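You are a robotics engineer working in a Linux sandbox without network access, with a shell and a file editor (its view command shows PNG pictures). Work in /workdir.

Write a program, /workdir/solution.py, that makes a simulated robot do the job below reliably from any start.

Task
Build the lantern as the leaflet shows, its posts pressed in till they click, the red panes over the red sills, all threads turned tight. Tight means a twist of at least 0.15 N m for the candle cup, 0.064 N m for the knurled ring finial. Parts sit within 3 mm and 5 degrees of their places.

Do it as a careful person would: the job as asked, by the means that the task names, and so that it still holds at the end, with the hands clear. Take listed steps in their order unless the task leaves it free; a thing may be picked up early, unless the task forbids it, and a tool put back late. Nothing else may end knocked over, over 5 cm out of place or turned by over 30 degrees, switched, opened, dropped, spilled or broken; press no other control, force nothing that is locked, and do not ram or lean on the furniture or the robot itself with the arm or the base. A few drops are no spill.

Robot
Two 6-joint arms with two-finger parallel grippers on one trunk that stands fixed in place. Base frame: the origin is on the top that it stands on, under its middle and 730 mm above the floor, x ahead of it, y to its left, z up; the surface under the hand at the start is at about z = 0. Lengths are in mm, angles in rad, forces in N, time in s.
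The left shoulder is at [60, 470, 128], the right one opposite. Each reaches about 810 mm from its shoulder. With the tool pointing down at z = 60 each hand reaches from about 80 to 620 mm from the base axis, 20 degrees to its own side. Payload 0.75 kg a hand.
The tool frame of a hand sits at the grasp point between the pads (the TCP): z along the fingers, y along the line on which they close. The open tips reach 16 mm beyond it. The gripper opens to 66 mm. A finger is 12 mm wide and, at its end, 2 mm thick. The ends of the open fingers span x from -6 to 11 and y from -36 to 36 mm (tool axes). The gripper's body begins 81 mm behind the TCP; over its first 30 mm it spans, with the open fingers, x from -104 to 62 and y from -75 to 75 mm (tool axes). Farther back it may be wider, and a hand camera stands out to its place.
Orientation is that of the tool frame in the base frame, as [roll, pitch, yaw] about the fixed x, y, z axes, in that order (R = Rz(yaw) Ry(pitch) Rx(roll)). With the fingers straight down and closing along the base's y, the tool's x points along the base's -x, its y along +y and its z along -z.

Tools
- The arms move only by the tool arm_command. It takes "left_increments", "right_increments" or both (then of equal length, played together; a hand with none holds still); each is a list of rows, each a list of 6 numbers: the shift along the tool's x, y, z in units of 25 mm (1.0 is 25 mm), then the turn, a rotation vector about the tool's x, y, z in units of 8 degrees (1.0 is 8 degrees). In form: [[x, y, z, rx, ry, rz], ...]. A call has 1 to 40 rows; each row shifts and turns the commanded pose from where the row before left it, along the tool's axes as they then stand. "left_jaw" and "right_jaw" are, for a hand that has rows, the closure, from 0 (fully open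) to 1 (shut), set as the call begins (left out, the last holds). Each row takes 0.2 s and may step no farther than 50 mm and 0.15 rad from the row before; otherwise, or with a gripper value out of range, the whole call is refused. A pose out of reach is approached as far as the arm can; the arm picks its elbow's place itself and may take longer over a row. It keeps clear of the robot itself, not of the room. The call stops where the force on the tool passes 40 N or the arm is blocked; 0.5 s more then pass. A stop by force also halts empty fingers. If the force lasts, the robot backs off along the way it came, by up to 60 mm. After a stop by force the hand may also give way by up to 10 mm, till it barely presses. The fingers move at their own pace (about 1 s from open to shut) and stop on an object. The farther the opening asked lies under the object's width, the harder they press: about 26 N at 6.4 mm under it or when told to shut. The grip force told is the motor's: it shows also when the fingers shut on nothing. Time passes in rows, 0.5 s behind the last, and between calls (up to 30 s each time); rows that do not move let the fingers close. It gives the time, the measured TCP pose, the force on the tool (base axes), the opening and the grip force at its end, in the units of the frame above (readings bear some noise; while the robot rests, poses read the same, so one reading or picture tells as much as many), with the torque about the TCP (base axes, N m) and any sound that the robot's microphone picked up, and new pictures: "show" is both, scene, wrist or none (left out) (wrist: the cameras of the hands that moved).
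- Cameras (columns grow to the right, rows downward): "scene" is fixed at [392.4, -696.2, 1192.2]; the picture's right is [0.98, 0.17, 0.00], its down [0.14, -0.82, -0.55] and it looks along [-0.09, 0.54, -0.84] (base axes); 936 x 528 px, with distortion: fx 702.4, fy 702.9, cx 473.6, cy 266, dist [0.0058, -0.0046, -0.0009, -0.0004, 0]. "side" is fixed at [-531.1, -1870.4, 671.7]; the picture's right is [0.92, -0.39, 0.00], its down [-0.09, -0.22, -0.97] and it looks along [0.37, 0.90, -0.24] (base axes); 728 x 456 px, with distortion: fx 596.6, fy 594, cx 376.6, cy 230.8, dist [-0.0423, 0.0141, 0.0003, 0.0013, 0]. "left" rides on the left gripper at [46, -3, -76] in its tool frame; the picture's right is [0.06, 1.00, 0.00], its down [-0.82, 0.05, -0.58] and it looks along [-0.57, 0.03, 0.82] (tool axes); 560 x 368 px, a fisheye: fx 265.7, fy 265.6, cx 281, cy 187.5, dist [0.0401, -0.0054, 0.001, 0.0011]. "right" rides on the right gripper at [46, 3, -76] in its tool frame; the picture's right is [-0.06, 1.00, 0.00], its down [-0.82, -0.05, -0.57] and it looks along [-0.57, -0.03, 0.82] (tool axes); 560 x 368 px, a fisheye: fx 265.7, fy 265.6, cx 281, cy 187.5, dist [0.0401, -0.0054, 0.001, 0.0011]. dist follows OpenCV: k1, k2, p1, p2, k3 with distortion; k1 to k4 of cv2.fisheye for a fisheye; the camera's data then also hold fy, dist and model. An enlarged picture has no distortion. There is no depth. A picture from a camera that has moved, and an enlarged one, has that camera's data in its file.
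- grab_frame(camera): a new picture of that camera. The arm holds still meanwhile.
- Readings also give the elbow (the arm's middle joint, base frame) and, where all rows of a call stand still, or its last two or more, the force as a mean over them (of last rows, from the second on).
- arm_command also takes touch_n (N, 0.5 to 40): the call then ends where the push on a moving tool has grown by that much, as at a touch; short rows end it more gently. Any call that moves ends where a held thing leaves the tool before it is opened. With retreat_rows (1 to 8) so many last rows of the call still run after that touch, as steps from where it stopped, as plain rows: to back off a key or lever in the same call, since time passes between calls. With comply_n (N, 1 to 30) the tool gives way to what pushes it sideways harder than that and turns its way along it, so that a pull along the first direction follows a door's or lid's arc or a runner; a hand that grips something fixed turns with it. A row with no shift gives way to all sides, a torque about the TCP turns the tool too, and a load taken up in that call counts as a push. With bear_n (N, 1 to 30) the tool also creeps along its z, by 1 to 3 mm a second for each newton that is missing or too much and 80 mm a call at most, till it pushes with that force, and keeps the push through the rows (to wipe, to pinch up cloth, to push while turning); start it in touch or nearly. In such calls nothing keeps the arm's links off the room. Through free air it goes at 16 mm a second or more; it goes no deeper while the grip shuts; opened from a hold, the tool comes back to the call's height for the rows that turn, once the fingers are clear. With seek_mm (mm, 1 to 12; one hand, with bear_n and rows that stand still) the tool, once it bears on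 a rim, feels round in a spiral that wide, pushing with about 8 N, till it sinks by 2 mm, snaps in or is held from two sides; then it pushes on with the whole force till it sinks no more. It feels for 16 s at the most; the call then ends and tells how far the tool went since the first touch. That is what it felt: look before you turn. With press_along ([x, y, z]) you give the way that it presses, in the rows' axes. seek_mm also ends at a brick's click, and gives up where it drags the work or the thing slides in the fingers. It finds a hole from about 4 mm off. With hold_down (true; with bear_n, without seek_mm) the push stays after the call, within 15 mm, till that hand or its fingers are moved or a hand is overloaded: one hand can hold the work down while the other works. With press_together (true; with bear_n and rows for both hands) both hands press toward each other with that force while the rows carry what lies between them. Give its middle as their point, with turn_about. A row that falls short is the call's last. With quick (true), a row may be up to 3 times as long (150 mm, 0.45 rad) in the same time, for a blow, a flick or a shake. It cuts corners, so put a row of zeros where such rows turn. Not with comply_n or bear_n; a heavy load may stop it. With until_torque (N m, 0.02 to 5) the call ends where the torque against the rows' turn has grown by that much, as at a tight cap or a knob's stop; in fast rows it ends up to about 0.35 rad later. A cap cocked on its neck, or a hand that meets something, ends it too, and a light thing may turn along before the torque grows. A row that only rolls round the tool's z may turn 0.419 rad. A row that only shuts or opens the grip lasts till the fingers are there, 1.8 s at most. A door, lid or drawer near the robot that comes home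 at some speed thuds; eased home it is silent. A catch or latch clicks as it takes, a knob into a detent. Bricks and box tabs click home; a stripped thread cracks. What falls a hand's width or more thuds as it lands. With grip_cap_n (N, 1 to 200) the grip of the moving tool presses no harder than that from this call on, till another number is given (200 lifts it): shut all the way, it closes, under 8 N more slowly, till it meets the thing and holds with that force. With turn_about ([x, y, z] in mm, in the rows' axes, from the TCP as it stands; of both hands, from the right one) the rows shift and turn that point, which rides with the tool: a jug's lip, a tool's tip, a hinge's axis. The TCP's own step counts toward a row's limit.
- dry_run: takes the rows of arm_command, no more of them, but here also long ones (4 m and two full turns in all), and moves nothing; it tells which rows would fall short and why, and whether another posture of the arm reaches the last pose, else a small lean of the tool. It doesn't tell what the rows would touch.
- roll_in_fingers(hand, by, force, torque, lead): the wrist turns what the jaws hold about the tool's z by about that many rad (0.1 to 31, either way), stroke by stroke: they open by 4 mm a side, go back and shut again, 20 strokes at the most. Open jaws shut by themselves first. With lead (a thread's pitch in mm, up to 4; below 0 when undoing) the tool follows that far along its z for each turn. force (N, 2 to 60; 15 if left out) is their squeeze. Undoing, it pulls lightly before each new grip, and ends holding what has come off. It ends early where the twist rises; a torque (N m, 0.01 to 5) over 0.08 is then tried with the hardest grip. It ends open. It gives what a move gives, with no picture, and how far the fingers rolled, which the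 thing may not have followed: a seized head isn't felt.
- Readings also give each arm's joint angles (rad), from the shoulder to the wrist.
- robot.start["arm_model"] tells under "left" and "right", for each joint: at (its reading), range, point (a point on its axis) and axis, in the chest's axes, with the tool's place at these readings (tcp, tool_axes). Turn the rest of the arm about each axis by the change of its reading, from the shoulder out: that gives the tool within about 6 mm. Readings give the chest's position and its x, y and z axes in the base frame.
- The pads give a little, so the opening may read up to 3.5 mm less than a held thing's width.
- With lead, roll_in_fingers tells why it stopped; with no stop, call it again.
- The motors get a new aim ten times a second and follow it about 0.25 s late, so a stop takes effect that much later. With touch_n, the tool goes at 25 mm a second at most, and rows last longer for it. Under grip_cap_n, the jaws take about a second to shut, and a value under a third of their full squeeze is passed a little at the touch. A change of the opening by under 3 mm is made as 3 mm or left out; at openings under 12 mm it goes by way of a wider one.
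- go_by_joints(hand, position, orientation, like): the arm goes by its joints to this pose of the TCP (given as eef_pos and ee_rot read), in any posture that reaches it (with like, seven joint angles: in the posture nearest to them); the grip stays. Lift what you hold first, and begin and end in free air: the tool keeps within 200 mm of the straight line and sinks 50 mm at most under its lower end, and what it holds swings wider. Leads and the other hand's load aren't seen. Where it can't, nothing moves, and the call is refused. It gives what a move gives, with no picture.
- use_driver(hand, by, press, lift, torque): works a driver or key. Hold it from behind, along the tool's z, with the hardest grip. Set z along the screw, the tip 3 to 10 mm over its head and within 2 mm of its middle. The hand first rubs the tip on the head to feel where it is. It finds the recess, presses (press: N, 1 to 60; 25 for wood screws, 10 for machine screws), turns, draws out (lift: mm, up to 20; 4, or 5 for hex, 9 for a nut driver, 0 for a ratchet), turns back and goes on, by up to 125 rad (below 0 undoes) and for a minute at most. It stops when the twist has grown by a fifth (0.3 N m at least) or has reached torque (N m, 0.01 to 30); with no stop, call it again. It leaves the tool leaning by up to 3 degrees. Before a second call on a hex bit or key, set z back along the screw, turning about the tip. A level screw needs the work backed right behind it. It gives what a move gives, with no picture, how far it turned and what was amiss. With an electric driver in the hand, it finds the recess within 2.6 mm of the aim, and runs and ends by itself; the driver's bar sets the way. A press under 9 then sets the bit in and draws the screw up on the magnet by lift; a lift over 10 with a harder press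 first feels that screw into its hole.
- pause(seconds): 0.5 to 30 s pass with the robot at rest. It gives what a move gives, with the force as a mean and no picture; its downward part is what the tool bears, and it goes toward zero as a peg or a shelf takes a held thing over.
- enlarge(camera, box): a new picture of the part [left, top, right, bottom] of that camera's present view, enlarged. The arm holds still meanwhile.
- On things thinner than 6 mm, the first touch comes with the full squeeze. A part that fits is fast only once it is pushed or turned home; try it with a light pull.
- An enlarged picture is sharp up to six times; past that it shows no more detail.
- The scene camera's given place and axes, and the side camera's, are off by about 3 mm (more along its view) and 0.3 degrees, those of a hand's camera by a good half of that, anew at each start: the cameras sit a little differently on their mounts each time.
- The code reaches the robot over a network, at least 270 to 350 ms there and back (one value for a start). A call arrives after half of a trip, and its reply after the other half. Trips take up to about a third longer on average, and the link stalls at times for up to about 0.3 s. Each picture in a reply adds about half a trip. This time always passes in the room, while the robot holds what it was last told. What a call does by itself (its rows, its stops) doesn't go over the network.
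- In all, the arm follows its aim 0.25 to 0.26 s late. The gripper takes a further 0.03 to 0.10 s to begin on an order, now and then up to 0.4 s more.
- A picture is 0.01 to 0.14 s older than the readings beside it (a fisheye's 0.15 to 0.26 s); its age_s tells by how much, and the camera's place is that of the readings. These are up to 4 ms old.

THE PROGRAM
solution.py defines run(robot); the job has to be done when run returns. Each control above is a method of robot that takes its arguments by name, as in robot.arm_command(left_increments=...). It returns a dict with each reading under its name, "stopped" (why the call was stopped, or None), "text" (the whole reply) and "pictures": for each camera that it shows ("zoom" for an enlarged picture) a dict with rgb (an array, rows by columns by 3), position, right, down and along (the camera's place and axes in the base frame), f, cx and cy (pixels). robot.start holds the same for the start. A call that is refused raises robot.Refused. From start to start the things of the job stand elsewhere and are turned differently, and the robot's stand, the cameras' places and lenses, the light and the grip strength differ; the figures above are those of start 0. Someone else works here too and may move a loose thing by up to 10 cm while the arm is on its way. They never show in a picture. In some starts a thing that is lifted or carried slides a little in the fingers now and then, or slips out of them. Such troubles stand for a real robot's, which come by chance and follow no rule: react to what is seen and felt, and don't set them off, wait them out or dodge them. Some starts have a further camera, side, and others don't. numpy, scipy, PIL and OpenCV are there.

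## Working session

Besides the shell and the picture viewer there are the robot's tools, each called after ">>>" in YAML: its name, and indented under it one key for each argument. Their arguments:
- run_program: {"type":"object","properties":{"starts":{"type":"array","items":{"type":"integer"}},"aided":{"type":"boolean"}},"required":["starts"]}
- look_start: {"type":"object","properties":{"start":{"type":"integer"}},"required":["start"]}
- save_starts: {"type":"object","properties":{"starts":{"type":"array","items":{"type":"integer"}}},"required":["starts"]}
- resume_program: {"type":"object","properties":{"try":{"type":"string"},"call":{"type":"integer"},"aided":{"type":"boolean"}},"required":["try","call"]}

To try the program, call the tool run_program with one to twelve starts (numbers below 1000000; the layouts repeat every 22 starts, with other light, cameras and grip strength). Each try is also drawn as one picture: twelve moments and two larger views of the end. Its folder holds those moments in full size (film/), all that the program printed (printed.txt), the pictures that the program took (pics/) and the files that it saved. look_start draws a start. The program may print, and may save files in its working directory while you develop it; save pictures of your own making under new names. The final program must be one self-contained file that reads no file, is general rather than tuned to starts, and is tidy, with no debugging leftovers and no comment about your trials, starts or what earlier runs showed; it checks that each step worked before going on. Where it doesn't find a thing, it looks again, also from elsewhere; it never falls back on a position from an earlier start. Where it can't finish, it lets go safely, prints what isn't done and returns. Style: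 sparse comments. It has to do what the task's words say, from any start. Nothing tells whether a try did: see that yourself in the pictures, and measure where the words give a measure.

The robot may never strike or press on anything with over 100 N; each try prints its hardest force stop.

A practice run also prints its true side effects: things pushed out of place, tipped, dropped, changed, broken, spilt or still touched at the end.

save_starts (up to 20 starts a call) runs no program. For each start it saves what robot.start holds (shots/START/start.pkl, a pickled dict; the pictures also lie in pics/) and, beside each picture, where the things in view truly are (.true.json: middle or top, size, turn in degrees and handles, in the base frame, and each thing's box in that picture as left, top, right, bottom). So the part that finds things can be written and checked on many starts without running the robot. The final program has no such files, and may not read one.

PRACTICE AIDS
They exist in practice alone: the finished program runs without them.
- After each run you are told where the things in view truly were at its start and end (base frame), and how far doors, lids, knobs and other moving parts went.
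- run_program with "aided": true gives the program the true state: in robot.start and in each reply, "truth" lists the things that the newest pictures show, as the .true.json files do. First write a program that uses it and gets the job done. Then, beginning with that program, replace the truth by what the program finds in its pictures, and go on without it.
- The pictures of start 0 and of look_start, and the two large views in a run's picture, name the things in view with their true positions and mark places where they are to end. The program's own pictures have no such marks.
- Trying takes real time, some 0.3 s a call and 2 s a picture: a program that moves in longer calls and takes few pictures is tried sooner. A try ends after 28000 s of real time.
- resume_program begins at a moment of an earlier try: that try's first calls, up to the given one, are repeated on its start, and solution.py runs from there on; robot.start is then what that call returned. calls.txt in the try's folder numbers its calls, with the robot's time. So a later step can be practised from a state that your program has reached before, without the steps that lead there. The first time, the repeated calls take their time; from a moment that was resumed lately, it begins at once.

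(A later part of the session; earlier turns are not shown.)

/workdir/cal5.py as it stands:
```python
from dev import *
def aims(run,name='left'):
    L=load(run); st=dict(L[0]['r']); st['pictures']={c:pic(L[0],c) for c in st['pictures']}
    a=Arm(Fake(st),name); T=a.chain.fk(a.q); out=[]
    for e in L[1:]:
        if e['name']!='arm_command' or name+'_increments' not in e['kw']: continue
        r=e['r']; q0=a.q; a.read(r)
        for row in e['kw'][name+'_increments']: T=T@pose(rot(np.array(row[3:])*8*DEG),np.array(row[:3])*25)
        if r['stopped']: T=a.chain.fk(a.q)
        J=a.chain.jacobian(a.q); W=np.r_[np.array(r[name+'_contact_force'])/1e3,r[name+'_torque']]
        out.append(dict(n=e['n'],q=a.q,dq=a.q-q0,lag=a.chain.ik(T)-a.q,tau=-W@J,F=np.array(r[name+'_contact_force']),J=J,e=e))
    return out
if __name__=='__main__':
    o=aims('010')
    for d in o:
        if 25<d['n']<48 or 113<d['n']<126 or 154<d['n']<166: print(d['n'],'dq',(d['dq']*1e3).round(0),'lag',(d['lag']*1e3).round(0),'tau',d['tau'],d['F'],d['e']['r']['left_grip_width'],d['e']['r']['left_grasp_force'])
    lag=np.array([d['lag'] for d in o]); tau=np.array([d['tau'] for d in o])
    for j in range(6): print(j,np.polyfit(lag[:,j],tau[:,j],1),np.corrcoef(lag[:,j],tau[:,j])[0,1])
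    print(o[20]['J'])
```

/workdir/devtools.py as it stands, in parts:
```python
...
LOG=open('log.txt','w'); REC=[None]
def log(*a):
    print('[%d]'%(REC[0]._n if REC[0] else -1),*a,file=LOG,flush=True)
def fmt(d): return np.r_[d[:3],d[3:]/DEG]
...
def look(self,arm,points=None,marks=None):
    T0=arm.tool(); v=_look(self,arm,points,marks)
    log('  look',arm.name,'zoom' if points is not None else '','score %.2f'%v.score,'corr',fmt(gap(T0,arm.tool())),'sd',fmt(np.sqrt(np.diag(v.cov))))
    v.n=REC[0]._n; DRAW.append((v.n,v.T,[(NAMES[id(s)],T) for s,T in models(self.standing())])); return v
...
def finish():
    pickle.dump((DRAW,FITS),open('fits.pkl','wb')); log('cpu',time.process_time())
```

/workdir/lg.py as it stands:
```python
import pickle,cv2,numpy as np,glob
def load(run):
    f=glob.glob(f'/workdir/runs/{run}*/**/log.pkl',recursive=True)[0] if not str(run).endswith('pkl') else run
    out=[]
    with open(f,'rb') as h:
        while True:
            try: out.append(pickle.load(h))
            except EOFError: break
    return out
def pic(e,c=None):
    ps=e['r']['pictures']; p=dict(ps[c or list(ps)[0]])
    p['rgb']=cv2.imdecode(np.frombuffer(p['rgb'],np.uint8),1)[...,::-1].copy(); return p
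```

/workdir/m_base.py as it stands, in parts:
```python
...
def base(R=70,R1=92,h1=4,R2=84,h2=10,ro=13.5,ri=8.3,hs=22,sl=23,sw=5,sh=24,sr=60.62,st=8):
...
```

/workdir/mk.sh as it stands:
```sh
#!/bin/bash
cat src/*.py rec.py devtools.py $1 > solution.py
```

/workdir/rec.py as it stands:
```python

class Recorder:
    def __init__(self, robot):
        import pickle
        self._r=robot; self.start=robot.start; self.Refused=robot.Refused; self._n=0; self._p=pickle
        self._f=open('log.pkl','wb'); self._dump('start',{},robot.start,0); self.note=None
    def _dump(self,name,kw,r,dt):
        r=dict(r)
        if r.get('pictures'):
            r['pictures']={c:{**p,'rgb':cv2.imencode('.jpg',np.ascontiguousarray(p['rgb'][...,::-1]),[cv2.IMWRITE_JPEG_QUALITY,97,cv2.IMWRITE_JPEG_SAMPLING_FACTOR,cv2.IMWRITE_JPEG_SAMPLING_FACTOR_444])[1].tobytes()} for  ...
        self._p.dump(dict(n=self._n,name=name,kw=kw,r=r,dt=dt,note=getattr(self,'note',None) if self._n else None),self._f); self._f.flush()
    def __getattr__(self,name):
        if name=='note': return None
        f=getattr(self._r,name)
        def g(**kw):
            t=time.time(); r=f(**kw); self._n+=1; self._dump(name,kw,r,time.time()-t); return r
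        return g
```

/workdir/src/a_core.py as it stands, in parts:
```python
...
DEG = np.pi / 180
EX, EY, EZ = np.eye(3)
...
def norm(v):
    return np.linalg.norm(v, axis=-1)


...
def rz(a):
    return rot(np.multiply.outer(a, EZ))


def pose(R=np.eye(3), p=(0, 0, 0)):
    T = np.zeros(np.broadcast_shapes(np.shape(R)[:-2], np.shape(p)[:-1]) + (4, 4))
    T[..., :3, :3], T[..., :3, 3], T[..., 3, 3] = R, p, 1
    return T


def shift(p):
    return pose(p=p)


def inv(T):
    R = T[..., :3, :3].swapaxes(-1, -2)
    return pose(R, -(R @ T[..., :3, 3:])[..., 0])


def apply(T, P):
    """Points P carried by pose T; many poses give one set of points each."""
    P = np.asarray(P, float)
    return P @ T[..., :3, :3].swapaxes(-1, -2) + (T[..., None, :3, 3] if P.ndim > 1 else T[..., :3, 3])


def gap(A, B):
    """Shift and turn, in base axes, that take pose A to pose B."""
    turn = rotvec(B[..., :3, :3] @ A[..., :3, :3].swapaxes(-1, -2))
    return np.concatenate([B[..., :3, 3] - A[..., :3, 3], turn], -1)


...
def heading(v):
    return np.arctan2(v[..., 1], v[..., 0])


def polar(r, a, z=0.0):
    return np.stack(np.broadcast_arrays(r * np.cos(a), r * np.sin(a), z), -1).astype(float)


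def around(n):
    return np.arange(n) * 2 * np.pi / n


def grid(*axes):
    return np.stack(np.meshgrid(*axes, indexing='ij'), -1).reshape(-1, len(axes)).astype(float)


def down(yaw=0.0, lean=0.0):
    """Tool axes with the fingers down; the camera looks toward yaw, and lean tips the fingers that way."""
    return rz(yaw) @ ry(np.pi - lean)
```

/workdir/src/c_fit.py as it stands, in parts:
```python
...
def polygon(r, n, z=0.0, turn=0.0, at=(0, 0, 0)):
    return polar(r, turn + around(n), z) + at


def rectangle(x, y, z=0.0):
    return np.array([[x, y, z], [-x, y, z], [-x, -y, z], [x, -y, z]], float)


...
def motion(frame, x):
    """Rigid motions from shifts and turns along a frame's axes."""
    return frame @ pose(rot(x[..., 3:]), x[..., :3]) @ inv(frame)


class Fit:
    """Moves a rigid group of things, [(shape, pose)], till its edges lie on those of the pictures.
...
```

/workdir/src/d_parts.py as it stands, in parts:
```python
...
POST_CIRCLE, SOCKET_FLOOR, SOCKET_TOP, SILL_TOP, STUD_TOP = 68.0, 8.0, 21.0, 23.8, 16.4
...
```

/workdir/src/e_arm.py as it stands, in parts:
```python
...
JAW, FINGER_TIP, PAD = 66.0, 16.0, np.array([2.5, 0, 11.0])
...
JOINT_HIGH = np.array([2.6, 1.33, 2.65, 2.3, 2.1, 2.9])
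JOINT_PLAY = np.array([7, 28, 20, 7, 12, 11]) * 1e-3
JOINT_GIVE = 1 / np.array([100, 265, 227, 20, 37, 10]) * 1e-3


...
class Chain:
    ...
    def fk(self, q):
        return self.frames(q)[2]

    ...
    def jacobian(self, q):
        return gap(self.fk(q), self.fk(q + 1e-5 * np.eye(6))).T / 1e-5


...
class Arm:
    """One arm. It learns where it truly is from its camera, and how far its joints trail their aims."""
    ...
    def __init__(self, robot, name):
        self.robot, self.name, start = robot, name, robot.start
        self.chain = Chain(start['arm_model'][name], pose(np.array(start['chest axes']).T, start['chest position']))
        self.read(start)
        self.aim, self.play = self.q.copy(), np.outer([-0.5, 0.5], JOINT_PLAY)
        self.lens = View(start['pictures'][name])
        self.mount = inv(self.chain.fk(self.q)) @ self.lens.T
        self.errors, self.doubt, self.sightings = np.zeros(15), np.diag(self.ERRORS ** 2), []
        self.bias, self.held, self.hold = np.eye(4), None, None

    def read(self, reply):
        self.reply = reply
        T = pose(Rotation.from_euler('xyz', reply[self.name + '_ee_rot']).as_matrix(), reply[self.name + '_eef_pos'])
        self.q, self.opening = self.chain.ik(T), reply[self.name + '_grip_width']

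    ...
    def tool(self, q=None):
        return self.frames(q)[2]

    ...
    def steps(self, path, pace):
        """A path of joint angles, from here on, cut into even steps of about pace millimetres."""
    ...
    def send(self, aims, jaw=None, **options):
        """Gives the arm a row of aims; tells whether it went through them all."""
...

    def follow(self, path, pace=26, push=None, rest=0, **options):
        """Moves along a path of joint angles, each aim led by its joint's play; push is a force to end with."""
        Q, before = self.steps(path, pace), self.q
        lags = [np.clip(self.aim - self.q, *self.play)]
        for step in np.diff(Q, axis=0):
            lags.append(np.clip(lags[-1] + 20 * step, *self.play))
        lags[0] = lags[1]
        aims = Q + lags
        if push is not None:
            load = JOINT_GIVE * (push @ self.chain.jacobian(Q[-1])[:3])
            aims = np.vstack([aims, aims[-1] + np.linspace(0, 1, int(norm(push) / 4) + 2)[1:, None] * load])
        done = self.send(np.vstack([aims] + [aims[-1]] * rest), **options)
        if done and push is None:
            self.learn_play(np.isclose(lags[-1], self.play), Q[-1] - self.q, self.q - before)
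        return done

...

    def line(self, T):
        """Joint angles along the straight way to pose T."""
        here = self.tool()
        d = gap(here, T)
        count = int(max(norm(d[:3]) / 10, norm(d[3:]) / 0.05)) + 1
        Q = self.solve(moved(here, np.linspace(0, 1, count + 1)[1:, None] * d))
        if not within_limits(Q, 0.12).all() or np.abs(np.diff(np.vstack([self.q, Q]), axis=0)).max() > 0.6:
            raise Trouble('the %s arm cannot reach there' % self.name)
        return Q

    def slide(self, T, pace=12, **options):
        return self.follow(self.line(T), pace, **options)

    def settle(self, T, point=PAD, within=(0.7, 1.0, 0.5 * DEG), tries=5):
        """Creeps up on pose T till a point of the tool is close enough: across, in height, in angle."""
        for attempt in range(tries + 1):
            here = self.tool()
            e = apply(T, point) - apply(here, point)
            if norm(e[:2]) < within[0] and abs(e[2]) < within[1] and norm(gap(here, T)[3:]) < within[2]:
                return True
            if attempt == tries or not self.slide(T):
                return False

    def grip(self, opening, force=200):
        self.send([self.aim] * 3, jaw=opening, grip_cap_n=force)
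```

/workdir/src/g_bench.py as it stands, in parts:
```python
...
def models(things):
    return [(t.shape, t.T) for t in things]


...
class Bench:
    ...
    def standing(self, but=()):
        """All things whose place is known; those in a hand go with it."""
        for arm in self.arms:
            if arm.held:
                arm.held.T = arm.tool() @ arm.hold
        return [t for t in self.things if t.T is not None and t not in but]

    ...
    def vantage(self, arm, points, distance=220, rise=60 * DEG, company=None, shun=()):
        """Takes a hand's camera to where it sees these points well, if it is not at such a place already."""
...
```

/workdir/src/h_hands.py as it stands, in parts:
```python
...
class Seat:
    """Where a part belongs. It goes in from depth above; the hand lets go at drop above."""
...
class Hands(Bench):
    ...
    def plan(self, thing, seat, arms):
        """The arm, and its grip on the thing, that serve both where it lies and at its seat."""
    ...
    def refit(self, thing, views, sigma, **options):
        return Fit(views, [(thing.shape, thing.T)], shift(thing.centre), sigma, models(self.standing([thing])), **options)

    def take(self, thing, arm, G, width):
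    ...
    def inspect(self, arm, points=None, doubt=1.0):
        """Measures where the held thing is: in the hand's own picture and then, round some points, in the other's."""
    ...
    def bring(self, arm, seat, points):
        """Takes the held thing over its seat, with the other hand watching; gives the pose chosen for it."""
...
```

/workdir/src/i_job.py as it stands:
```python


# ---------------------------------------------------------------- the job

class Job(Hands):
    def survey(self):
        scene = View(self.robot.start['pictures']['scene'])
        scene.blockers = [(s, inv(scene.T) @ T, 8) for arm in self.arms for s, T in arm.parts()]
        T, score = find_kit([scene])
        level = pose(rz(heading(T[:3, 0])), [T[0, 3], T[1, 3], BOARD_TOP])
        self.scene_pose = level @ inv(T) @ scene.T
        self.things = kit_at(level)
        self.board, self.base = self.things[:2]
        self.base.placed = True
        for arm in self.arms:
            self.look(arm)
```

```bash
cd /workdir; export OMP_NUM_THREADS=1 OPENBLAS_NUM_THREADS=1
python - <<'E'
p='/workdir/src/e_arm.py'; s=open(p).read()
s=s.replace('''JOINT_PLAY = np.array([7, 28, 20, 7, 12, 11]) * 1e-3
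JOINT_GIVE = 1 / np.array([100, 265, 227, 20, 37, 10]) * 1e-3
''','''JOINT_PLAY = np.array([[0, 3], [-1, 13], [-3, 10], [0, 3], [0, 5], [0, 5]]) * 1e-3  # middle and half width
JOINT_JITTER = np.array([1.2, 2.5, 2.5, 2, 2.5, 3]) * 1e-3
JOINT_GIVE = 1 / np.array([100, 265, 260, 40, 120, 20]) * 1e-3  # rad per N mm
SUBSETS = grid(*[(0, 1)] * 6)
''')
s=s.replace('''        self.aim, self.play = self.q.copy(), np.outer([-0.5, 0.5], JOINT_PLAY)
''','''        self.aim, self.play, self.play_doubt = self.q.copy(), JOINT_PLAY.copy(), np.eye(2) * np.full((6, 1, 1), 0.003 ** 2)
''')
a=s.index('    def follow(self'); b=s.index('    def line(self')
s=s[:a]+'''    def lead(self, q, way):
        """How far each aim has to lie ahead of its joint to move it one way (1) or the other (-1)."""
        reach = norm((self.chain.fk(q)[..., :3, 3] - self.chain.shoulder)[..., :2])
        weight = np.multiply.outer(np.maximum(reach - 280, 0), [0, 4e-5, 0, 0, 0, 0])
        return self.play[:, 0] - weight + way * (self.play[:, 1] + weight)

    def learn_play(self, before, way):
        gone = self.q - before
        miss = self.aim - self.q - self.lead(self.q, way)
        stuck = way * gone < 0.001
        miss = np.clip(miss + 0.002 * way * stuck, -0.03, 0.03)
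        drift = np.minimum(0.0004 + 0.02 * np.abs(gone).max(), 0.005)
        P = self.play_doubt + np.diag([drift, 0.25 * drift]) ** 2
        h = np.c_[np.ones(6), way] * ((np.abs(way) == 1) & (~stuck | (way * miss > 0)))[:, None]
        Ph = np.einsum('jab,jb->ja', P, h)
        gain = Ph / ((Ph * h).sum(1) + JOINT_JITTER ** 2)[:, None]
        self.play = np.maximum(self.play + gain * miss[:, None], [-1, 0.001])
        self.play_doubt = P - gain[:, :, None] * Ph[:, None, :]

    def follow(self, path, pace=26, push=None, **options):
        """Moves along a path of joint angles, each aim led by its joint's play; push is a force to end with."""
        Q, before, ways = self.steps(path, pace), self.q, [np.zeros(6)]
        for step in np.diff(Q, axis=0):
            ways.append(np.clip(ways[-1] + step / 0.002, -1, 1))
        aims = Q + self.lead(Q, np.array(ways[1:2] + ways[1:]))
        if push is not None:
            load = JOINT_GIVE * (push @ self.chain.jacobian(Q[-1])[:3])
            load += self.lead(Q[-1], np.clip(load / 0.004, -1, 1))
            aims = np.vstack([aims, np.linspace(aims[-1], Q[-1] + load, int(norm(push) / 3) + 2)[1:]])
        done = self.send(aims, **options)
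        if done and push is None:
            self.learn_play(before, ways[-1])
        return done

    def nudge(self, change, learn=True):
        """Turns some joints a little, while the aims of the others rest within their play."""
        before, way = self.q, np.sign(change)
        taut = before + self.lead(before, 0.6 * way)
        done = self.send(np.linspace(taut, before + change + self.lead(before, way), int(np.abs(change).max() / 0.008) + 3))
        if done and learn:
            self.learn_play(before, way)
        return done

    def settle(self, T, point=PAD, above=0.0, within=(0.5, 1.5, 0.6 * DEG), tries=8):
        """Creeps up on pose T, by as few joints as will do; within: across, in height, in angle at a point of the tool.

        With above, it stays that much higher, at a place from which the shoulder alone lowers it through T."""
        for attempt in range(tries + 1):
            here = self.tool() @ shift(point)
            J = gap(here, self.tool(self.q + 1e-5 * np.eye(6)) @ shift(point)).T / 1e-5
            W = np.diag(1 / np.repeat(within, (2, 1, 3)))
            e = gap(here, T @ shift(point))
            if above:
                W[:2, 2] = -J[:2, 1] / J[2, 1] / within[0]
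                e = e + J[:, 1] / J[2, 1] * above
            A, e = W @ J * SUBSETS[:, None], W @ e
            changes = np.linalg.pinv(A) @ e * SUBSETS
            left = norm(np.einsum('sij,sj->si', A, changes) - e) ** 2 + 0.5 * ((A * JOINT_JITTER) ** 2).sum((1, 2))
            if np.abs(e).max() < 1 or left.argmin() == 0:
                return True
            if attempt == tries or not self.nudge(changes[left.argmin()]):
                return False

    def dip(self, depth):
        """Lowers the tool by the shoulder alone, so that it keeps its place across."""
        return self.nudge(np.eye(6)[1] * depth / -self.chain.jacobian(self.q)[2, 1], learn=False)

'''+s[b:]
a=s.index("    def settle(self, T, point=PAD, within=(0.7"); b=s.index('    def grip(self')
s=s[:a]+s[b:]
open(p,'w').write(s)
p='/workdir/src/i_job.py'; s=open(p).read()
s+='''
    def lantern(self):
        return [t for t in self.things if t.placed]

    def track(self, arm):
        """Finds the base anew, since it stands loose on the board; what is built on it goes along."""
        built = self.lantern()
        view = self.look(arm, marks=[t for t in self.standing(built) if t.firm])
        fit = Fit([view], models(built), self.base.T, (4, 4, 0.5, 0.003, 0.003, 0.03), models(self.standing(built)))
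        if view.score > 0.4 and fit.score > 0.4:
            level = motion(self.base.T, fit.x * [1, 1, 0, 0, 0, 1])
            for thing in built:
                thing.T = level @ thing.T
        return view
'''
open(p,'w').write(s)
E
cat >> devtools.py <<'E'
_settle=Arm.settle
def settle(self,T,point=PAD,*a,**k):
    n=REC[0]._n; r=_settle(self,T,point,*a,**k)
    log('   settle',r,'calls',REC[0]._n-n,'left',fmt(gap(T@shift(point),self.tool()@shift(point)))); return r
Arm.settle=settle
def short(r): return [l for l in r['text'].split('\n') if not l.startswith(('right','chest','left','clock'))]
E
cat > exp7.py <<'E'

def run(robot):
    robot=Recorder(robot); REC[0]=robot
    try: body(robot)
    except Exception: traceback.print_exc(file=LOG); LOG.flush(); print(traceback.format_exc()[-300:])
    finish()
def body(robot):
    j=Job(robot); j.survey(); L,R=j.arms
    for arm,y in ((L,200),(R,-200)):
        j.vantage(arm,apply(j.board.T,rectangle(60,60,20)+[0,y,0]),300); j.look(arm)
    posts=[t for t in j.things if t.name=='post']
    for i,(k,post) in enumerate(zip((5,4,0,3,1,2),posts)):
        seat=Seat(j.base.T@pose(rz(around(6)),polar(POST_CIRCLE,k*60*DEG,SOCKET_FLOOR)),13)
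        arm,G,w=j.plan(post,seat,[L]); log('grip',G[:3,3],np.arccos(-G[2,2])/DEG)
        j.take(post,arm,G,w)
        pts=seat.mouth+np.vstack([polygon(12,6,z) for z in (0.5,20)])
        goal=j.bring(arm,seat,pts); box=seat.mouth+grid((-50,50),(-50,50),(-15,45))
        off=np.array([[0,0,0],[1.5,0,0],[0,2,0],[-2.5,0,0],[0,-3,0],[0,0,0]][i])
        for attempt in range(4):
            mouth=shift(EZ*13+off*(attempt<1))@goal
            for it in range(2):
                j.inspect(arm,box); j.standing(); log('hover err',fmt(gap(mouth,post.T)))
                if it==0 and attempt==0: arm.slide(shift(EZ*5)@mouth@inv(arm.hold))
                arm.settle(mouth@inv(arm.hold),arm.hold[:3,3],above=4)
            j.inspect(arm,box); j.standing(); e=gap(shift(EZ*13)@goal,post.T); log('HOVER final',fmt(e))
            arm.dip(e[2]+8); j.standing()
            log('down (arm)',fmt(gap(goal,post.T)),arm.reply['left_contact_force'])
            j.inspect(arm,box); j.standing(); e=gap(goal,post.T); log('DOWN seen',fmt(e))
            if e[2]<10: break
            arm.slide(shift(EZ*5)@arm.tool(),pace=4)
        arm.slide(shift(EZ*1.5)@goal@inv(arm.hold),pace=4); j.standing(); log('IN',fmt(gap(goal,post.T)))
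        Gh=inv(arm.hold); lean=np.arccos(-Gh[2,2]); yaw=heading(Gh[:3,1])-np.pi/2
        arm.held=None; post.T=shift(EZ*1.5)@goal; post.placed=post.firm=True
        arm.grip(34)
        P=post.T@pose(down(round(yaw/(30*DEG))*30*DEG,lean),EZ*124)@shift(-PAD)
        arm.slide(P); arm.settle(P,within=(1,1,1.5*DEG)); arm.grip(0); log('pin width',arm.opening)
        T0=arm.tool(); opts=[dict(bear_n=28),dict(bear_n=28,comply_n=2),None,dict(bear_n=28,comply_n=4),None,dict(bear_n=28)][i]
        if opts:
            r=robot.arm_command(left_increments=[[0]*6]*15,press_along=(arm.tool()[:3,:3].T@-EZ).tolist(),**opts); arm.read(r)
            log('BEAR',opts,fmt(gap(T0,arm.tool())),r['left_contact_force'],r['stopped'],short(r),r['clock'])
            arm.aim=arm.q.copy()
            if i==0: log('DRY',robot.dry_run(left_increments=[[0]*6]))
            T1=arm.tool(); arm.send([arm.aim]*2); log(' rest',fmt(gap(T1,arm.tool())),arm.reply['left_contact_force'])
        else:
            arm.slide(shift(EZ*-3)@P,pace=3); log('contact',fmt(gap(T0,arm.tool())),arm.reply['left_contact_force'])
            for F in (10,20,30):
                arm.follow([arm.q],push=-EZ*F)
                log('PUSH',F,fmt(gap(T0,arm.tool())),arm.reply['left_contact_force'],'lag',(arm.aim-arm.q)*1e3,arm.reply['stopped'],short(arm.reply))
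            arm.follow([arm.q])
        arm.grip(30); arm.slide(shift(EZ*40)@arm.tool()); log('lag after',(arm.aim-arm.q)*1e3)
        arm.slide(shift(EZ*-15)@arm.tool()); log('lag after',(arm.aim-arm.q)*1e3)
        post.T=goal; B=j.base.T; j.track(R); log('BASE moved',fmt(gap(B,j.base.T)))
        v=j.look(R,post.corners,[j.base]); f=j.refit(post,[v],[1,1,2,.02,.02,.05]); log('AFTER',fmt(gap(post.T,f.T)))
E
./mk.sh exp7.py; python -c "from dev import *"
```

```text
(no output)
```

>>> run_program:
  starts: [19,11]

```text
start 19: the program ran to its end; ended at 495 s after 305 calls; force stops 0; side effects: none; picture: runs/011_start19/film.png
truly, at the start (base frame, mm): red glass pane middle [257.0, -136.0, 60.0], turned -94.0 degrees; brass flower panel middle [251.0, -226.0, 60.0], turned -94.0 degrees; red glass pane middle [332.0, -141.0, 60.0], turned -94.0 degrees; brass flower panel middle [326.0, -231.0, 60.0], turned -94.0 degrees; red glass pane middle [406.0, -146.0, 60.0], turned -94.0 degrees; brass flower panel middle [400.0, -236.0, 60.0], turned -94.0 degrees; pillar candle middle [202.0, -376.0, 23.0], turned 117.0 degrees; crown ring middle [451.0, 230.0, 15.0], turned -94.0 degrees; lantern dome middle [494.0, 431.0, 57.0], turned -104.0 degrees; fluted post middle [257.0, 230.0, 73.0], turned -94.0 degrees; fluted post middle [261.0, 290.0, 73.0], turned -94.0 degrees; fluted post middle [265.0, 350.0, 73.0], turned -94.0 degrees; fluted post middle [322.0, 226.0, 73.0], turned -94.0 degrees; fluted post middle [326.0, 285.0, 73.0], turned -94.0 degrees; fluted post middle [330.0, 345.0, 73.0], turned -94.0 degrees; candle cup middle [327.0, 465.0, 25.0], turned -124.0 degrees
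truly, at the end (base frame, mm): red glass pane middle [257.0, -136.0, 60.0], turned -94.0 degrees; brass flower panel middle [251.0, -226.0, 60.0], turned -94.0 degrees; red glass pane middle [331.0, -141.0, 60.0], turned -94.0 degrees; brass flower panel middle [326.0, -231.0, 60.0], turned -94.0 degrees; red glass pane middle [406.0, -146.0, 60.0], turned -94.0 degrees; brass flower panel middle [400.0, -236.0, 60.0], turned -94.0 degrees; pillar candle middle [202.0, -376.0, 23.0], turned 117.0 degrees; crown ring middle [451.0, 230.0, 15.0], turned -94.0 degrees; lantern dome middle [494.0, 431.0, 57.0], turned -104.0 degrees; fluted post middle [364.0, -18.0, 82.0], turned -31.0 degrees; fluted post middle [305.0, 17.0, 82.0], turned 27.0 degrees; fluted post middle [307.0, 85.0, 82.0], turned -30.0 degrees; fluted post middle [423.0, 15.0, 82.0], turned -31.0 degrees; fluted post middle [424.0, 83.0, 82.0], turned -30.0 degrees; fluted post middle [366.0, 118.0, 82.0], turned -91.0 degrees; candle cup middle [327.0, 465.0, 25.0], turned -124.0 degrees

start 11: the program ran to its end; ended at 512 s after 288 calls; force stops 2, the hardest at 40 N; side effects: none; picture: runs/011_start11/film.png
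truly, at the start (base frame, mm): red glass pane middle [229.0, -168.0, 60.0], turned -92.0 degrees; brass flower panel middle [226.0, -258.0, 60.0], turned -92.0 degrees; red glass pane middle [303.0, -170.0, 60.0], turned -92.0 degrees; brass flower panel middle [301.0, -260.0, 60.0], turned -92.0 degrees; red glass pane middle [378.0, -172.0, 60.0], turned -92.0 degrees; brass flower panel middle [376.0, -262.0, 60.0], turned -92.0 degrees; pillar candle middle [112.0, -217.0, 18.0], turned -91.0 degrees; crown ring middle [408.0, 205.0, 15.0], turned -92.0 degrees; lantern dome middle [465.0, 409.0, 56.0], turned -87.0 degrees; fluted post middle [215.0, 197.0, 73.0], turned -92.0 degrees; fluted post middle [216.0, 257.0, 73.0], turned -92.0 degrees; fluted post middle [218.0, 317.0, 73.0], turned -92.0 degrees; fluted post middle [280.0, 195.0, 73.0], turned -92.0 degrees; fluted post middle [281.0, 255.0, 73.0], turned -92.0 degrees; fluted post middle [283.0, 315.0, 73.0], turned -92.0 degrees; candle cup middle [154.0, 360.0, 15.0], turned 88.0 degrees
truly, at the end (base frame, mm): red glass pane middle [228.0, -168.0, 60.0], turned -92.0 degrees; brass flower panel middle [226.0, -258.0, 60.0], turned -92.0 degrees; red glass pane middle [303.0, -170.0, 60.0], turned -92.0 degrees; brass flower panel middle [301.0, -260.0, 60.0], turned -92.0 degrees; red glass pane middle [378.0, -172.0, 60.0], turned -92.0 degrees; brass flower panel middle [376.0, -262.0, 60.0], turned -92.0 degrees; pillar candle middle [112.0, -217.0, 18.0], turned -91.0 degrees; crown ring middle [408.0, 205.0, 15.0], turned -92.0 degrees; lantern dome middle [466.0, 411.0, 55.0], turned -87.0 degrees; fluted post middle [335.0, -42.0, 82.0], turned 153.0 degrees; fluted post middle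 [274.0, -12.0, 82.0], turned 152.0 degrees; fluted post middle [269.0, 56.0, 82.0], turned 94.0 degrees; fluted post middle [391.0, -4.0, 82.0], turned 154.0 degrees; fluted post middle [387.0, 64.0, 82.0], turned 34.0 degrees; fluted post middle [326.0, 94.0, 82.0], turned 153.0 degrees; candle cup middle [154.0, 360.0, 15.0], turned 88.0 degrees
```

```bash
cd /workdir; grep -E "HOVER|DOWN|PUSH|BEAR|DRY|rest|contact|pin w|AFTER|BASE m|lag aft|IN |cpu|Error" runs/011_start19/log.txt | cut -c1-330; echo; grep -E "HOVER|DOWN|PUSH|BEAR|AFTER|BASE m|pin w|Error" runs/011_start11/log.txt | cut -c1-250
```

```text
[31] HOVER final [ 0.62 -0.9   3.37  0.1  -0.29  0.26]
[34] DOWN seen [-0.15 -0.32  4.12  0.61  0.28  0.33]
[35] IN [-0.02 -0.67  3.8  -0.15 -0.3   0.16]
[39] pin width 17.0
[40] BEAR {'bear_n': 28} [ 3.27 -5.48 -3.66 -4.51 -3.09  0.86] [-2.2, 1.3, 30.7] None [] 69.9
[41] DRY {'stopped': None, 'text': 'every row is in reach', 'every row is in reach': '', 'pictures': {}}
[42]  rest [-0.48 -0.31 -0.25 -0.07  0.08 -0.16] [-2.9, 0.9, 28.9]
[44] lag after [ -3.38 -62.95 -39.01  -5.73  -2.1   -5.49]
[45] lag after [ -4.11 -49.49 -23.97 -10.75  -6.48   5.98]
[46] BASE moved [ 0.73 -0.71  0.    0.    0.    0.03]
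[47] AFTER [ 0.17  0.19  2.57  0.   -0.08 -0.15]
[79] HOVER final [ 2.   -0.34  5.1  -0.12  0.07  0.05]
[82] DOWN seen [-0.09 -0.02  2.22  0.77  1.11 -0.01]
[83] IN [ 0.14 -0.59  2.71 -0.05  0.18  0.1 ]
[88] pin width 17.0
[89] BEAR {'bear_n': 28, 'comply_n': 2} [ 3.81 -5.03 -2.12 -4.51 -2.72  0.51] [-3.9, 0.3, 28.8] None ['heard: snap'] 142.7
[90]  rest [ 0.03 -0.08 -0.02 -0.09 -0.05  0.13] [-2.9, 1.0, 28.8]
[92] lag after [ -7.62 -92.5  -34.72  -3.95  -1.54  -2.12]
[93] lag after [ -7.48 -44.93 -25.83  -7.62  -1.94   7.93]
[94] BASE moved [-0.1  -0.74  0.    0.    0.    0.5 ]
[95] AFTER [ 0.17  0.82  2.17  0.05 -0.07  0.01]
[123] HOVER final [ 0.8   1.81  3.92 -0.42 -0.24 -0.15]
[126] DOWN seen [-0.27  0.08  4.68 -1.09  0.61  0.06]
[127] IN [ 0.35 -0.32  3.69 -0.39  0.02  0.15]
[130] pin width 17.0
[131] contact [ 0.57 -1.74  0.43 -0.86 -0.06  0.47] [1.9, -0.9, 10.0]
[132] PUSH 10 [ 0.98 -1.25 -0.64 -0.81  0.1   0.61] [3.1, -2.8, 18.4] lag [ -3.12 -20.41  -2.49 -18.78   8.    11.77] None ['heard: snap']
[133] PUSH 20 [ 0.9  -1.08 -0.66 -1.    0.3   0.76] [6.2, -6.9, 29.2] lag [ -3.33   2.11  10.33 -13.59  13.65  11.2 ] None []
[134] PUSH 30 [ 0.45 -0.11 -1.69 -1.14  0.4   0.74] [6.4, -7.2, 35.2] lag [ -3.56  25.19  15.92 -11.69  24.21   7.3 ] None []
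[137] lag after [ -1.23 -84.26 -40.78 -21.7    4.91   0.83]
[138] lag after [ -1.92 -47.63 -19.58 -17.87  -1.76   6.57]
[139] BASE moved [ 0.07 -0.16  0.    0.    0.   -0.07]
[140] AFTER [ 0.1   0.17  2.41 -0.07  0.31  0.83]
[168] HOVER final [-2.49  0.08  4.64  0.09 -0.18 -0.25]
[171] DOWN seen [-0.07 -0.13  5.61 -0.05 -1.02  0.01]
[172] IN [-0.11  0.17  3.52 -0.34  0.01 -0.05]
[176] pin width 5.1
[177] BEAR {'bear_n': 28, 'comply_n': 4} [ 1.02 -3.62 -0.8  -3.74 -1.64  0.41] [-5.7, 6.6, 27.2] None ['heard: snap'] 288.8
[178]  rest [ 0.01 -0.09 -0.   -0.05 -0.03  0.01] [-5.7, 6.9, 26.5]
[180] lag after [ -8.24 -82.43 -43.86   5.98  20.    -7.54]
[181] lag after [ -8.94 -50.64 -14.75  -0.02   5.86  -1.84]
[182] BASE moved [-0.08 -1.93  0.    0.    0.    1.68]
[183] AFTER [-0.01  0.27  2.34 -0.14 -0.06 -1.54]
[215] HOVER final [ 1.18 -3.19  4.41 -0.4  -0.2  -0.16]
[218] DOWN seen [ 1.3  -3.6  11.6   0.01  0.04 -0.22]
[234] HOVER final [-0.61  0.78  3.39 -0.17 -0.21  0.2 ]
[237] DOWN seen [-0.12  0.18  5.58 -0.61 -0.38  0.55]
[238] IN [-0.11 -0.07  3.65 -0.18 -0.14 -0.35]
[245] pin width 4.6
[246] contact [ 0.53 -2.85 -0.74 -0.73 -0.47 -0.18] [2.4, -2.9, 12.6]
[247] PUSH 10 [-0.09 -2.21 -0.9  -0.66 -0.3  -0.34] [2.8, -1.5, 15.8] lag [ -7.46 -24.72   1.6  -11.31  16.64  -7.58] None []
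[248] PUSH 20 [-0.91  0.32 -3.17 -0.1   0.05 -0.03] [2.3, -0.7, 26.2] lag [ -7.44  -7.99  11.15 -18.41  19.09   3.04] None ['heard: snap']
[249] PUSH 30 [-1.25  1.23 -3.71 -0.4   0.51  0.27] [6.5, -5.3, 37.1] lag [-11.    11.13  25.41  -5.84  30.06  -4.99] None []
[252] lag after [ -5.8  -80.03 -37.82 -10.36  17.93  -4.47]
[253] lag after [ -3.89 -45.47 -13.06 -12.89   3.04   0.76]
[254] BASE moved [-0.27 -0.07  0.    0.    0.   -0.18]
[255] AFTER [0.38 2.08 1.54 0.02 0.01 0.5 ]
[289] HOVER final [ 0.68 -0.28  3.88 -0.01 -0.21  0.21]
[292] DOWN seen [-0.02 -0.45  6.51  0.52  0.35  0.03]
[293] IN [-0.67  0.44  1.44  0.09  0.16  0.03]
[298] pin width 4.6
[299] BEAR {'bear_n': 28} [ 2.57 -3.69 -3.96 -3.54 -2.01  0.33] [-6.3, 5.9, 30.7] None ['heard: snap'] 487.1
[300]  rest [ 0.1 -0.1  0.  -0.  -0.  -0. ] [-7.2, 5.0, 30.1]
[302] lag after [ -3.49 -71.03 -40.14  -9.12  12.5    1.69]
[303] lag after [ -4.72 -39.05 -16.73 -12.8   -0.63   8.86]
[304] BASE moved [ 2.53 -3.49  0.    0.    0.    0.55]
[305] AFTER [ 0.4   0.86  1.62 -0.17  0.01  0.59]
[305] cpu 43.355680572

[26] HOVER final [ 0.59 -0.58  3.68 -0.26 -0.11  0.09]
[29] DOWN seen [-0.01  0.01  5.01  0.31  0.31  0.15]
[36] pin width 17.0
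[37] BEAR {'bear_n': 28} [ 3.48 -6.36 -2.49 -4.52 -3.   -0.06] [0.6, 1.9, 29.9] None ['heard: snap'] 65.3
[43] BASE moved [ 1.07 -0.24  0.    0.    0.   -0.84]
[44] AFTER [0.15 0.61 1.96 0.06 0.35 0.18]
[79] HOVER final [ 1.34  0.25  3.23 -0.8  -0.27  0.1 ]
[82] DOWN seen [ 0.09  0.48  5.63  0.52  0.5  -0.02]
[88] pin width 4.6
[89] BEAR {'bear_n': 28, 'comply_n': 2} [ 4.45 -8.79 -2.55 -5.49 -3.22 -0.4 ] [1.1, 3.4, 30.3] None ['heard: snap'] 153.8
[94] BASE moved [-1.39 -4.45  0.    0.    0.    2.66]
[95] AFTER [ 0.64  0.96  2.08  0.22 -0.17 -0.65]
[125] HOVER final [ 0.75  1.01  4.81 -0.55 -0.23 -0.09]
[128] DOWN seen [-0.18  0.1   4.14 -0.98  0.3  -0.06]
[133] pin width 5.2
[135] PUSH 10 [ 0.02  0.23 -1.16 -0.49  0.41 -0.07] [3.1, -2.2, 19.7] lag [ 11.47 -22.05 -10.65  -4.34   5.68   2.8 ] None ['heard: snap']
[136] PUSH 20 [-0.56  0.78 -1.26 -0.36 -0.02 -0.29] [3.4, -4.2, 27.4] lag [14.23  0.97  0.93 -3.85 13.96  6.92] None []
[137] PUSH 30 [-1.06  1.   -1.74 -0.24 -0.57 -0.47] [0.4, -1.0, 6.0] lag [0. 0. 0. 0. 0. 0.] stopped in row 14 (left hand): the force on the tool passed its limit at 40 N (the readings are from after the stop); the commanded pose is now the measured 
[142] BASE moved [4.72 3.41 0.   0.   0.   0.52]
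[143] AFTER [ 1.15  1.16  1.83  0.29 -0.31 -0.01]
[169] HOVER final [-2.51 -0.81  4.97 -0.05 -0.21 -0.08]
[172] DOWN seen [ 0.    0.11  4.83  0.46 -0.75  0.05]
[177] pin width 17.0
[178] BEAR {'bear_n': 28, 'comply_n': 4} [ 1.32 -6.38 -2.13 -4.11 -1.81 -0.66] [-1.4, 6.4, 27.9] None ['heard: snap', 'stops so far: 1, the hardest at 40 N'] 314.9
[183] BASE moved [-0.04 -4.21  0.    0.    0.    2.51]
[184] AFTER [ 0.71  1.47  1.82  0.4  -0.16 -1.68]
[211] HOVER final [ 0.66 -4.23  4.   -0.52  0.19  0.2 ]
[214] DOWN seen [ 0.37 -4.35 14.14  0.03  0.73 -0.59]
[226] HOVER final [ 0.64 -0.83  4.84 -0.18 -0.22  0.53]
[229] DOWN seen [-0.1   0.71  5.61  0.74 -0.07  0.6 ]
[234] pin width 4.6
[236] PUSH 10 [ 0.17  1.47 -1.68  0.01 -0.68  0.06] [2.5, -2.0, 18.5] lag [  4.24 -21.82 -13.47 -12.91   0.99   4.42] None ['heard: snap', 'stops so far: 1, the hardest at 40 N']
[237] PUSH 20 [-0.7   1.7  -3.29 -0.2  -0.28 -0.01] [5.6, -7.0, 24.6] lag [  3.15  -6.18   1.03 -30.28   7.32   0.79] None ['stops so far: 1, the hardest at 40 N']
[238] PUSH 30 [-1.98  1.45 -4.29 -0.59  0.1   0.07] [-1.8, 2.3, 0.4] lag [0. 0. 0. 0. 0. 0.] stopped in row 13 (left hand): the force on the tool passed its limit at 40 N (the readings are from after the stop); the commanded pose is now the measured 
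[243] BASE moved [ 0.78  3.8  -0.    0.    0.    0.62]
[244] AFTER [ 0.42  2.69  1.37  0.8  -0.17  0.09]
[272] HOVER final [ 0.22 -0.48  4.1  -0.13 -0.19  0.31]
[275] DOWN seen [-0.57 -0.12  2.75  1.12  0.35  0.42]
[281] pin width 4.8
[282] BEAR {'bear_n': 28} [ 0.7  -0.95 -1.66 -2.15 -1.9  -0.42] [-9.1, 7.6, 30.5] None ['heard: snap', 'stops so far: 2, the hardest at 40 N'] 504.2
[287] BASE moved [-0.09 -1.7   0.    0.    0.   -0.24]
[288] AFTER [ 0.49  1.15  1.99  0.18 -0.23 -0.1 ]
```

```bash
cd /workdir; export OMP_NUM_THREADS=1 OPENBLAS_NUM_THREADS=1
python - <<'E'
from lg import *
for run in ('010_start19','011_start19','011_start11'):
    for e in load(run):
        if 'heard' in e['r'].get('text',''): print(run,e['n'],{k:v for k,v in e['r'].items() if 'heard' in k},e['r']['left_contact_force'],[l for l in e['r']['text'].split('\n') if 'heard' in l])
E
grep -E "settle" runs/011_start19/log.txt | cut -c1-120 | head -40
```

```text
010_start19 41 {'heard': 'snap'} [1.8, -1.4, 17.3] ['heard: snap']
010_start19 86 {'heard': 'snap'} [5.8, -8.9, 10.9] ['heard: snap']
010_start19 117 {'heard': 'snap'} [1.7, -1.5, 16.1] ['heard: snap']
010_start19 158 {'heard': 'snap'} [2.2, -4.0, 16.1] ['heard: snap']
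011_start19 42 {'heard': 'snap'} [-2.9, 0.9, 28.9] ['heard: snap']
011_start19 89 {'heard': 'snap'} [-3.9, 0.3, 28.8] ['heard: snap']
011_start19 132 {'heard': 'snap'} [3.1, -2.8, 18.4] ['heard: snap']
011_start19 177 {'heard': 'snap'} [-5.7, 6.6, 27.2] ['heard: snap']
011_start19 248 {'heard': 'snap'} [2.3, -0.7, 26.2] ['heard: snap']
011_start19 299 {'heard': 'snap'} [-6.3, 5.9, 30.7] ['heard: snap']
011_start11 37 {'heard': 'snap'} [0.6, 1.9, 29.9] ['heard: snap']
011_start11 89 {'heard': 'snap'} [1.1, 3.4, 30.3] ['heard: snap']
011_start11 135 {'heard': 'snap'} [3.1, -2.2, 19.7] ['heard: snap']
011_start11 178 {'heard': 'snap'} [-1.4, 6.4, 27.9] ['heard: snap']
011_start11 236 {'heard': 'snap'} [2.5, -2.0, 18.5] ['heard: snap']
011_start11 282 {'heard': 'snap'} [-9.1, 7.6, 30.5] ['heard: snap']
[10]    settle True calls 0 left [-0.65 -0.51  0.24 -0.05 -0.16  0.16]
[26]    settle True calls 7 left [ 0.46 -0.47  3.43  0.15 -0.18 -0.27]
[29]    settle True calls 1 left [ 0.5  -0.82  3.52  0.01 -0.28  0.29]
[38]    settle True calls 1 left [ 0.52 -0.1   0.49 -0.51 -0.03  0.1 ]
[53]    settle True calls 0 left [-0.99  0.43  0.01  0.02  0.16  0.07]
[68]    settle False calls 8 left [-0.05  0.36  3.24  0.03 -0.07 -0.16]
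[77]    settle True calls 7 left [ 0.6  -0.26  5.02 -0.05 -0.03  0.05]
[87]    settle True calls 2 left [-0.53 -0.19 -0.   -0.42 -0.01 -0.17]
[101]    settle True calls 0 left [ 0.62  0.89 -0.98  0.16  0.27  0.92]
[117]    settle False calls 8 left [ 0.69 -1.26  4.18 -0.6  -0.14  0.18]
[121]    settle True calls 2 left [ 0.74 -0.07  3.78 -0.45 -0.26 -0.14]
[129]    settle True calls 0 left [ 0.73 -0.09  0.6   0.   -0.27 -0.21]
[146]    settle True calls 0 left [ 0.1   0.73  0.52 -0.16 -0.2  -0.02]
[162]    settle False calls 8 left [ 0.18  0.02  3.62 -0.5  -0.09  0.2 ]
[166]    settle True calls 2 left [ 0.48 -0.31  4.89 -0.11 -0.32 -0.3 ]
[175]    settle True calls 1 left [ 0.24 -0.03  0.13 -0.01 -0.29 -0.12]
[189]    settle True calls 1 left [-1.04 -0.48 -0.45  0.18  0.27  0.27]
[205]    settle False calls 8 left [-0.08 -2.    3.43 -0.84  0.03 -0.02]
[213]    settle True calls 6 left [ 0.78 -0.47  4.49 -0.43 -0.33 -0.1 ]
[222]    settle True calls 1 left [ 0.49 -0.49  4.14 -0.43 -0.56 -0.35]
[232]    settle False calls 8 left [-0.52  0.9   3.54 -0.13 -0.17  0.  ]
[244]    settle True calls 4 left [-0.34  0.61 -0.09  0.14  0.18  0.1 ]
[261]    settle True calls 0 left [ 1.07  0.77  0.14 -0.26 -0.27  0.45]
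[277]    settle False calls 8 left [ 1.54 -0.62  4.26 -0.67 -0.36  0.11]
[287]    settle True calls 8 left [ 0.68 -0.31  4.39 -0.17 -0.18  0.17]
[297]    settle True calls 2 left [-0.12 -0.44  1.   -0.33 -0.14  0.06]
```

```bash
cd /workdir; export OMP_NUM_THREADS=1 OPENBLAS_NUM_THREADS=1
python - <<'E'
from cal5 import *
o=aims('011_start11')
for d in o[:30]:
    n=d['n']; rows=len(d['e']['kw']['left_increments'])
    print('%3d r%2d R%3.0f'%(n,rows,-d['J'][2,1]),' '.join('|%5.0f %4.0f'%(a*1e3,b*1e3) for a,b in zip(d['dq'],d['lag'])),'| w%.0f'%d['e']['r']['left_grip_width'],d['F'])
o=aims('011_start19')
for d in o[5:26]:
    n=d['n']; rows=len(d['e']['kw']['left_increments'])
    print('%3d r%2d R%3.0f'%(n,rows,-d['J'][2,1]),' '.join('|%5.0f %4.0f'%(a*1e3,b*1e3) for a,b in zip(d['dq'],d['lag'])),'| w%.0f'%d['e']['r']['left_grip_width'],d['F'])
E
head -42 runs/011_start11/log.txt | grep -E "settle|hover|HOVER"
```

```text
  3 r12 R367 | -356    2 |  -86  -18 |  142    3 |  171   -4 |   34    5 |-1201    1 | w66 [ 2.8 -4.   2.6]
  6 r 4 R350 |    4    9 |   17   13 |  185    5 |   54   -4 | -119   -1 | -218    1 | w36 [ 0.2 -0.6  1.8]
  8 r 4 R345 |   20    5 |    6   12 |   80    7 |    9   -3 |  -82   -4 |    0    7 | w36 [ 0.5 -0.1  2.2]
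 10 r 5 R342 |   10    8 |    8   13 |   51    5 |    9   -7 |  -63   -1 |  -10    3 | w36 [-0.4 -1.3  1.9]
 11 r 3 R342 |    3    5 |    2   11 |    1    4 |    0   -7 |   -1    0 |   -2    5 | w18 [-0.9  0.3  1.8]
 12 r 6 R342 |    2    3 |  -36  -17 |  -73  -16 |   -8   -4 |  103    9 |   39    5 | w18 [ 0.4  0.4 -2.9]
 15 r30 R571 |  106    4 |  457  -36 | -695    9 | -353   -9 | -265   -7 | 2256    4 | w18 [ 4.7 -7.3  0.7]
 19 r 2 R573 |    0    1 |   -3  -37 |   35   15 |   -1   -6 |  -47  -15 |    2    6 | w18 [ 5.7 -6.3  0. ]
 20 r 3 R575 |   -0    2 |    4   11 |    8   -7 |    1   -8 |  -20    2 |    0    7 | w18 [-1.7  2.5 -0.2]
 21 r 3 R572 |    0    1 |   -8  -36 |    9   10 |   -1   -7 |    4   -4 |    0    4 | w18 [ 5.3 -6.1  0.2]
 22 r 3 R573 |    1    1 |   -3   -9 |    8   -7 |   -1   -6 |  -12    0 |    1    3 | w18 [-2.5  2.8 -4. ]
 27 r 5 R573 |   -0    2 |   21   10 |   -2    2 |   -0   -7 |   -1    2 |    1    4 | w18 [-0.5  0.   1.8]
 30 r 3 R571 |    0    1 |  -18  -26 |   36    2 |   -0   -7 |  -32    2 |    6    4 | w18 [ 4.4 -5.7  1.7]
 31 r 3 R571 |    0    1 |   -1  -25 |    2   -0 |   -0   -7 |   -1    3 |    0    4 | w34 [ 3.3 -4.5 -1.3]
 32 r 3 R570 |   -0   -2 |  -12  -24 |  -70  -12 |    6   -2 |   81    5 |   -9   -4 | w34 [-0.9  0.4 -2.6]
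 33 r 5 R569 |   -1    3 |    0   -6 |   23    3 |    3   -8 |  -20   -3 |   -7    1 | w34 [ 3.8 -3.5  2.7]
 34 r 3 R571 |    0    2 |    1   -7 |  -13   -6 |   -1   -5 |    4   -3 |   -0    2 | w34 [-3.7  4.3 -2.3]
 35 r 3 R570 |   -1    3 |   -2   -4 |   11   -0 |    1   -6 |   -3    5 |    7    0 | w34 [ 2.1 -2.9  1.5]
 36 r 3 R569 |    0    2 |    1   -4 |   -0    0 |   -0   -6 |    2    3 |    1   -1 | w17 [ 2.3 -3.8  2. ]
 37 r15 R577 |   -1    3 |  -39   34 |   97  -96 |   -6    0 | -153  156 |    9   -9 | w17 [ 0.6  1.9 29.9]
 39 r 2 R574 |    0    3 |   15   19 |   12 -109 |    0    0 |   -1  156 |   -0   -9 | w18 [ 1.7 -0.5 16.9]
 40 r 3 R570 |   -2    4 |   33  -13 |   19 -127 |    1   -0 |   -0  157 |    2  -11 | w30 [ 2.2 -1.   1.4]
 41 r 5 R563 |   -3    8 |   16  -13 |  -64 -171 |    3   -4 |  117  175 |   -7  -11 | w30 [-2.4  3.  -0.9]
 42 r 4 R555 |   -2    7 |   54  -27 |   60 -102 |   -9    2 |  -48  145 |    9  -11 | w30 [ 0.7 -1.4  1. ]
 45 r29 R316 | -290   14 | -543  -51 |  560 -125 |  294   -2 |  475  159 |-2451   53 | w36 [ 1.5 -4.1  0.3]
 47 r 2 R315 |   -1   12 |  -18  -49 |   10 -131 |   19   -0 |  -10  162 |   11   49 | w36 [ 1.7 -4.2  2.1]
 48 r 3 R308 |   14   20 |   -6  -60 |   80 -115 |   12   -6 |  -80  155 |  -19   51 | w36 [ 1.1 -5.   1.4]
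 50 r 5 R304 |   18   17 |    0  -64 |   59 -106 |    6   -7 |  -70  159 |   -0   53 | w36 [ 1.6 -3.8  1.1]
 51 r 3 R304 |    2   15 |   -0  -64 |    5 -110 |    2  -10 |   -3  162 |    0   52 | w18 [ 0.6 -3.5  1.1]
 52 r 6 R303 |   -0   16 |  -35  -48 |  -71 -152 |   -9   -5 |  109  172 |   32   56 | w18 [ 0.   0.6 -2.8]
 12 r 6 R356 |    1   -1 |  -35  -19 |  -75  -15 |    9   11 |  105    8 |  -36  -17 | w18 [-0.1  0.  -3.4]
 15 r17 R580 | -307   -4 |  566   14 | -855  -18 |  296    5 |  -45   -5 |-1450  -10 | w18 [-4.1  5.2 -1.6]
 19 r 3 R581 |    8    1 |   -8  -38 |   48   13 |  -16    0 |  -54  -14 |   15    3 | w18 [ 4.9 -8.   1.3]
 20 r 3 R582 |   -0   -2 |    6   12 |    8  -10 |    1    2 |  -12   -1 |   -1   -3 | w18 [-2.8  3.5 -1.5]
 21 r 3 R581 |   -1   -1 |   -8  -35 |   -1   -1 |    1    2 |    3   -4 |    0   -4 | w18 [ 2.9 -3.2 -1.3]
 22 r 3 R582 |    0   -2 |    4   13 |   -1   -1 |   -0    3 |   -2    2 |    7   -0 | w18 [ 0.6 -0.7  1.3]
 23 r 3 R581 |    0   -2 |    1  -13 |    5    9 |    3   -0 |    1   -1 |   -9   -6 | w18 [ 4.4 -4.2  3. ]
 24 r 3 R582 |   -1   -1 |   -1  -11 |   -8  -10 |   -2   -1 |    1   -2 |    5    0 | w18 [-2.   2.1 -2.1]
 25 r 3 R580 |   -0   -2 |   -1  -11 |   10    6 |    0    2 |   -1   -0 |    7   -3 | w18 [ 2.1 -3.5  0.7]
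 26 r 3 R581 |   -1   -1 |    0  -12 |   -3  -15 |    3   -1 |   -2    1 |   -6   -8 | w18 [-2.5  2.3 -2.4]
 29 r 3 R583 |   -1   -1 |   -1  -10 |    2   -5 |    2    0 |   -9   -3 |  -11   -5 | w18 [-0.5 -0.2 -0.3]
 32 r 5 R583 |   -0   -2 |   24    9 |   -5    2 |    1    1 |    3   -2 |    0   -4 | w18 [-2.4  2.3  1.5]
 35 r 3 R582 |    0    3 |  -20  -31 |   39    6 |   -3   -5 |  -35   -2 |    6    6 | w18 [ 6.  -6.8  1.4]
 36 r 3 R582 |    2    1 |   -0  -31 |    0    6 |   -5    1 |    1   -2 |    2    4 | w34 [ 3.2 -4.2 -0.5]
 37 r 3 R578 |    4    4 |  -21  -29 |  -40  -18 |    1   -2 |   62   11 |    5    3 | w34 [ 0.4 -0.5 -3.1]
 38 r 3 R578 |    2   -1 |   -1   -7 |    5    6 |   -8    1 |   -6   -0 |    2   -4 | w34 [ 2.4 -4.4  2.3]
 39 r 3 R578 |   -1   -0 |    2   -9 |   -3    9 |    3   -2 |    3   -3 |   -1   -3 | w17 [ 1.9 -3.5  1.7]
 40 r15 R584 |   -1    1 |  -47   38 |  115 -105 |   -9    7 | -164  160 |   -1   -1 | w17 [-2.2  1.3 30.7]
 42 r 2 R584 |   -0    1 |    0   38 |    1 -106 |   -3   10 |   -1  161 |    3   -5 | w17 [-2.9  0.9 28.9]
 43 r 3 R579 |    6   -5 |   49  -11 |   24 -130 |    5    5 |   -2  163 |    1   -6 | w30 [ 0.1 -0.6  1.9]
 44 r 5 R572 |    5   -3 |   14   -3 |  -81 -182 |   17    1 |  133  174 |  -13   -4 | w30 [-5.   4.9 -3.3]
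[10]    settle True calls 0 left [ 0.3  -0.27  0.07 -0.04 -0.25 -0.08]
[18] hover err [-2.77  3.53 14.38  0.8   0.71  0.1 ]
[22]    settle True calls 3 left [ 0.43 -0.11  3.7  -0.44 -0.15  0.15]
[24] hover err [ 0.6  -0.51  3.55 -0.34 -0.07  0.08]
[24]    settle True calls 0 left [ 0.6  -0.51  3.55 -0.34 -0.07  0.08]
[26] HOVER final [ 0.59 -0.58  3.68 -0.26 -0.11  0.09]
```

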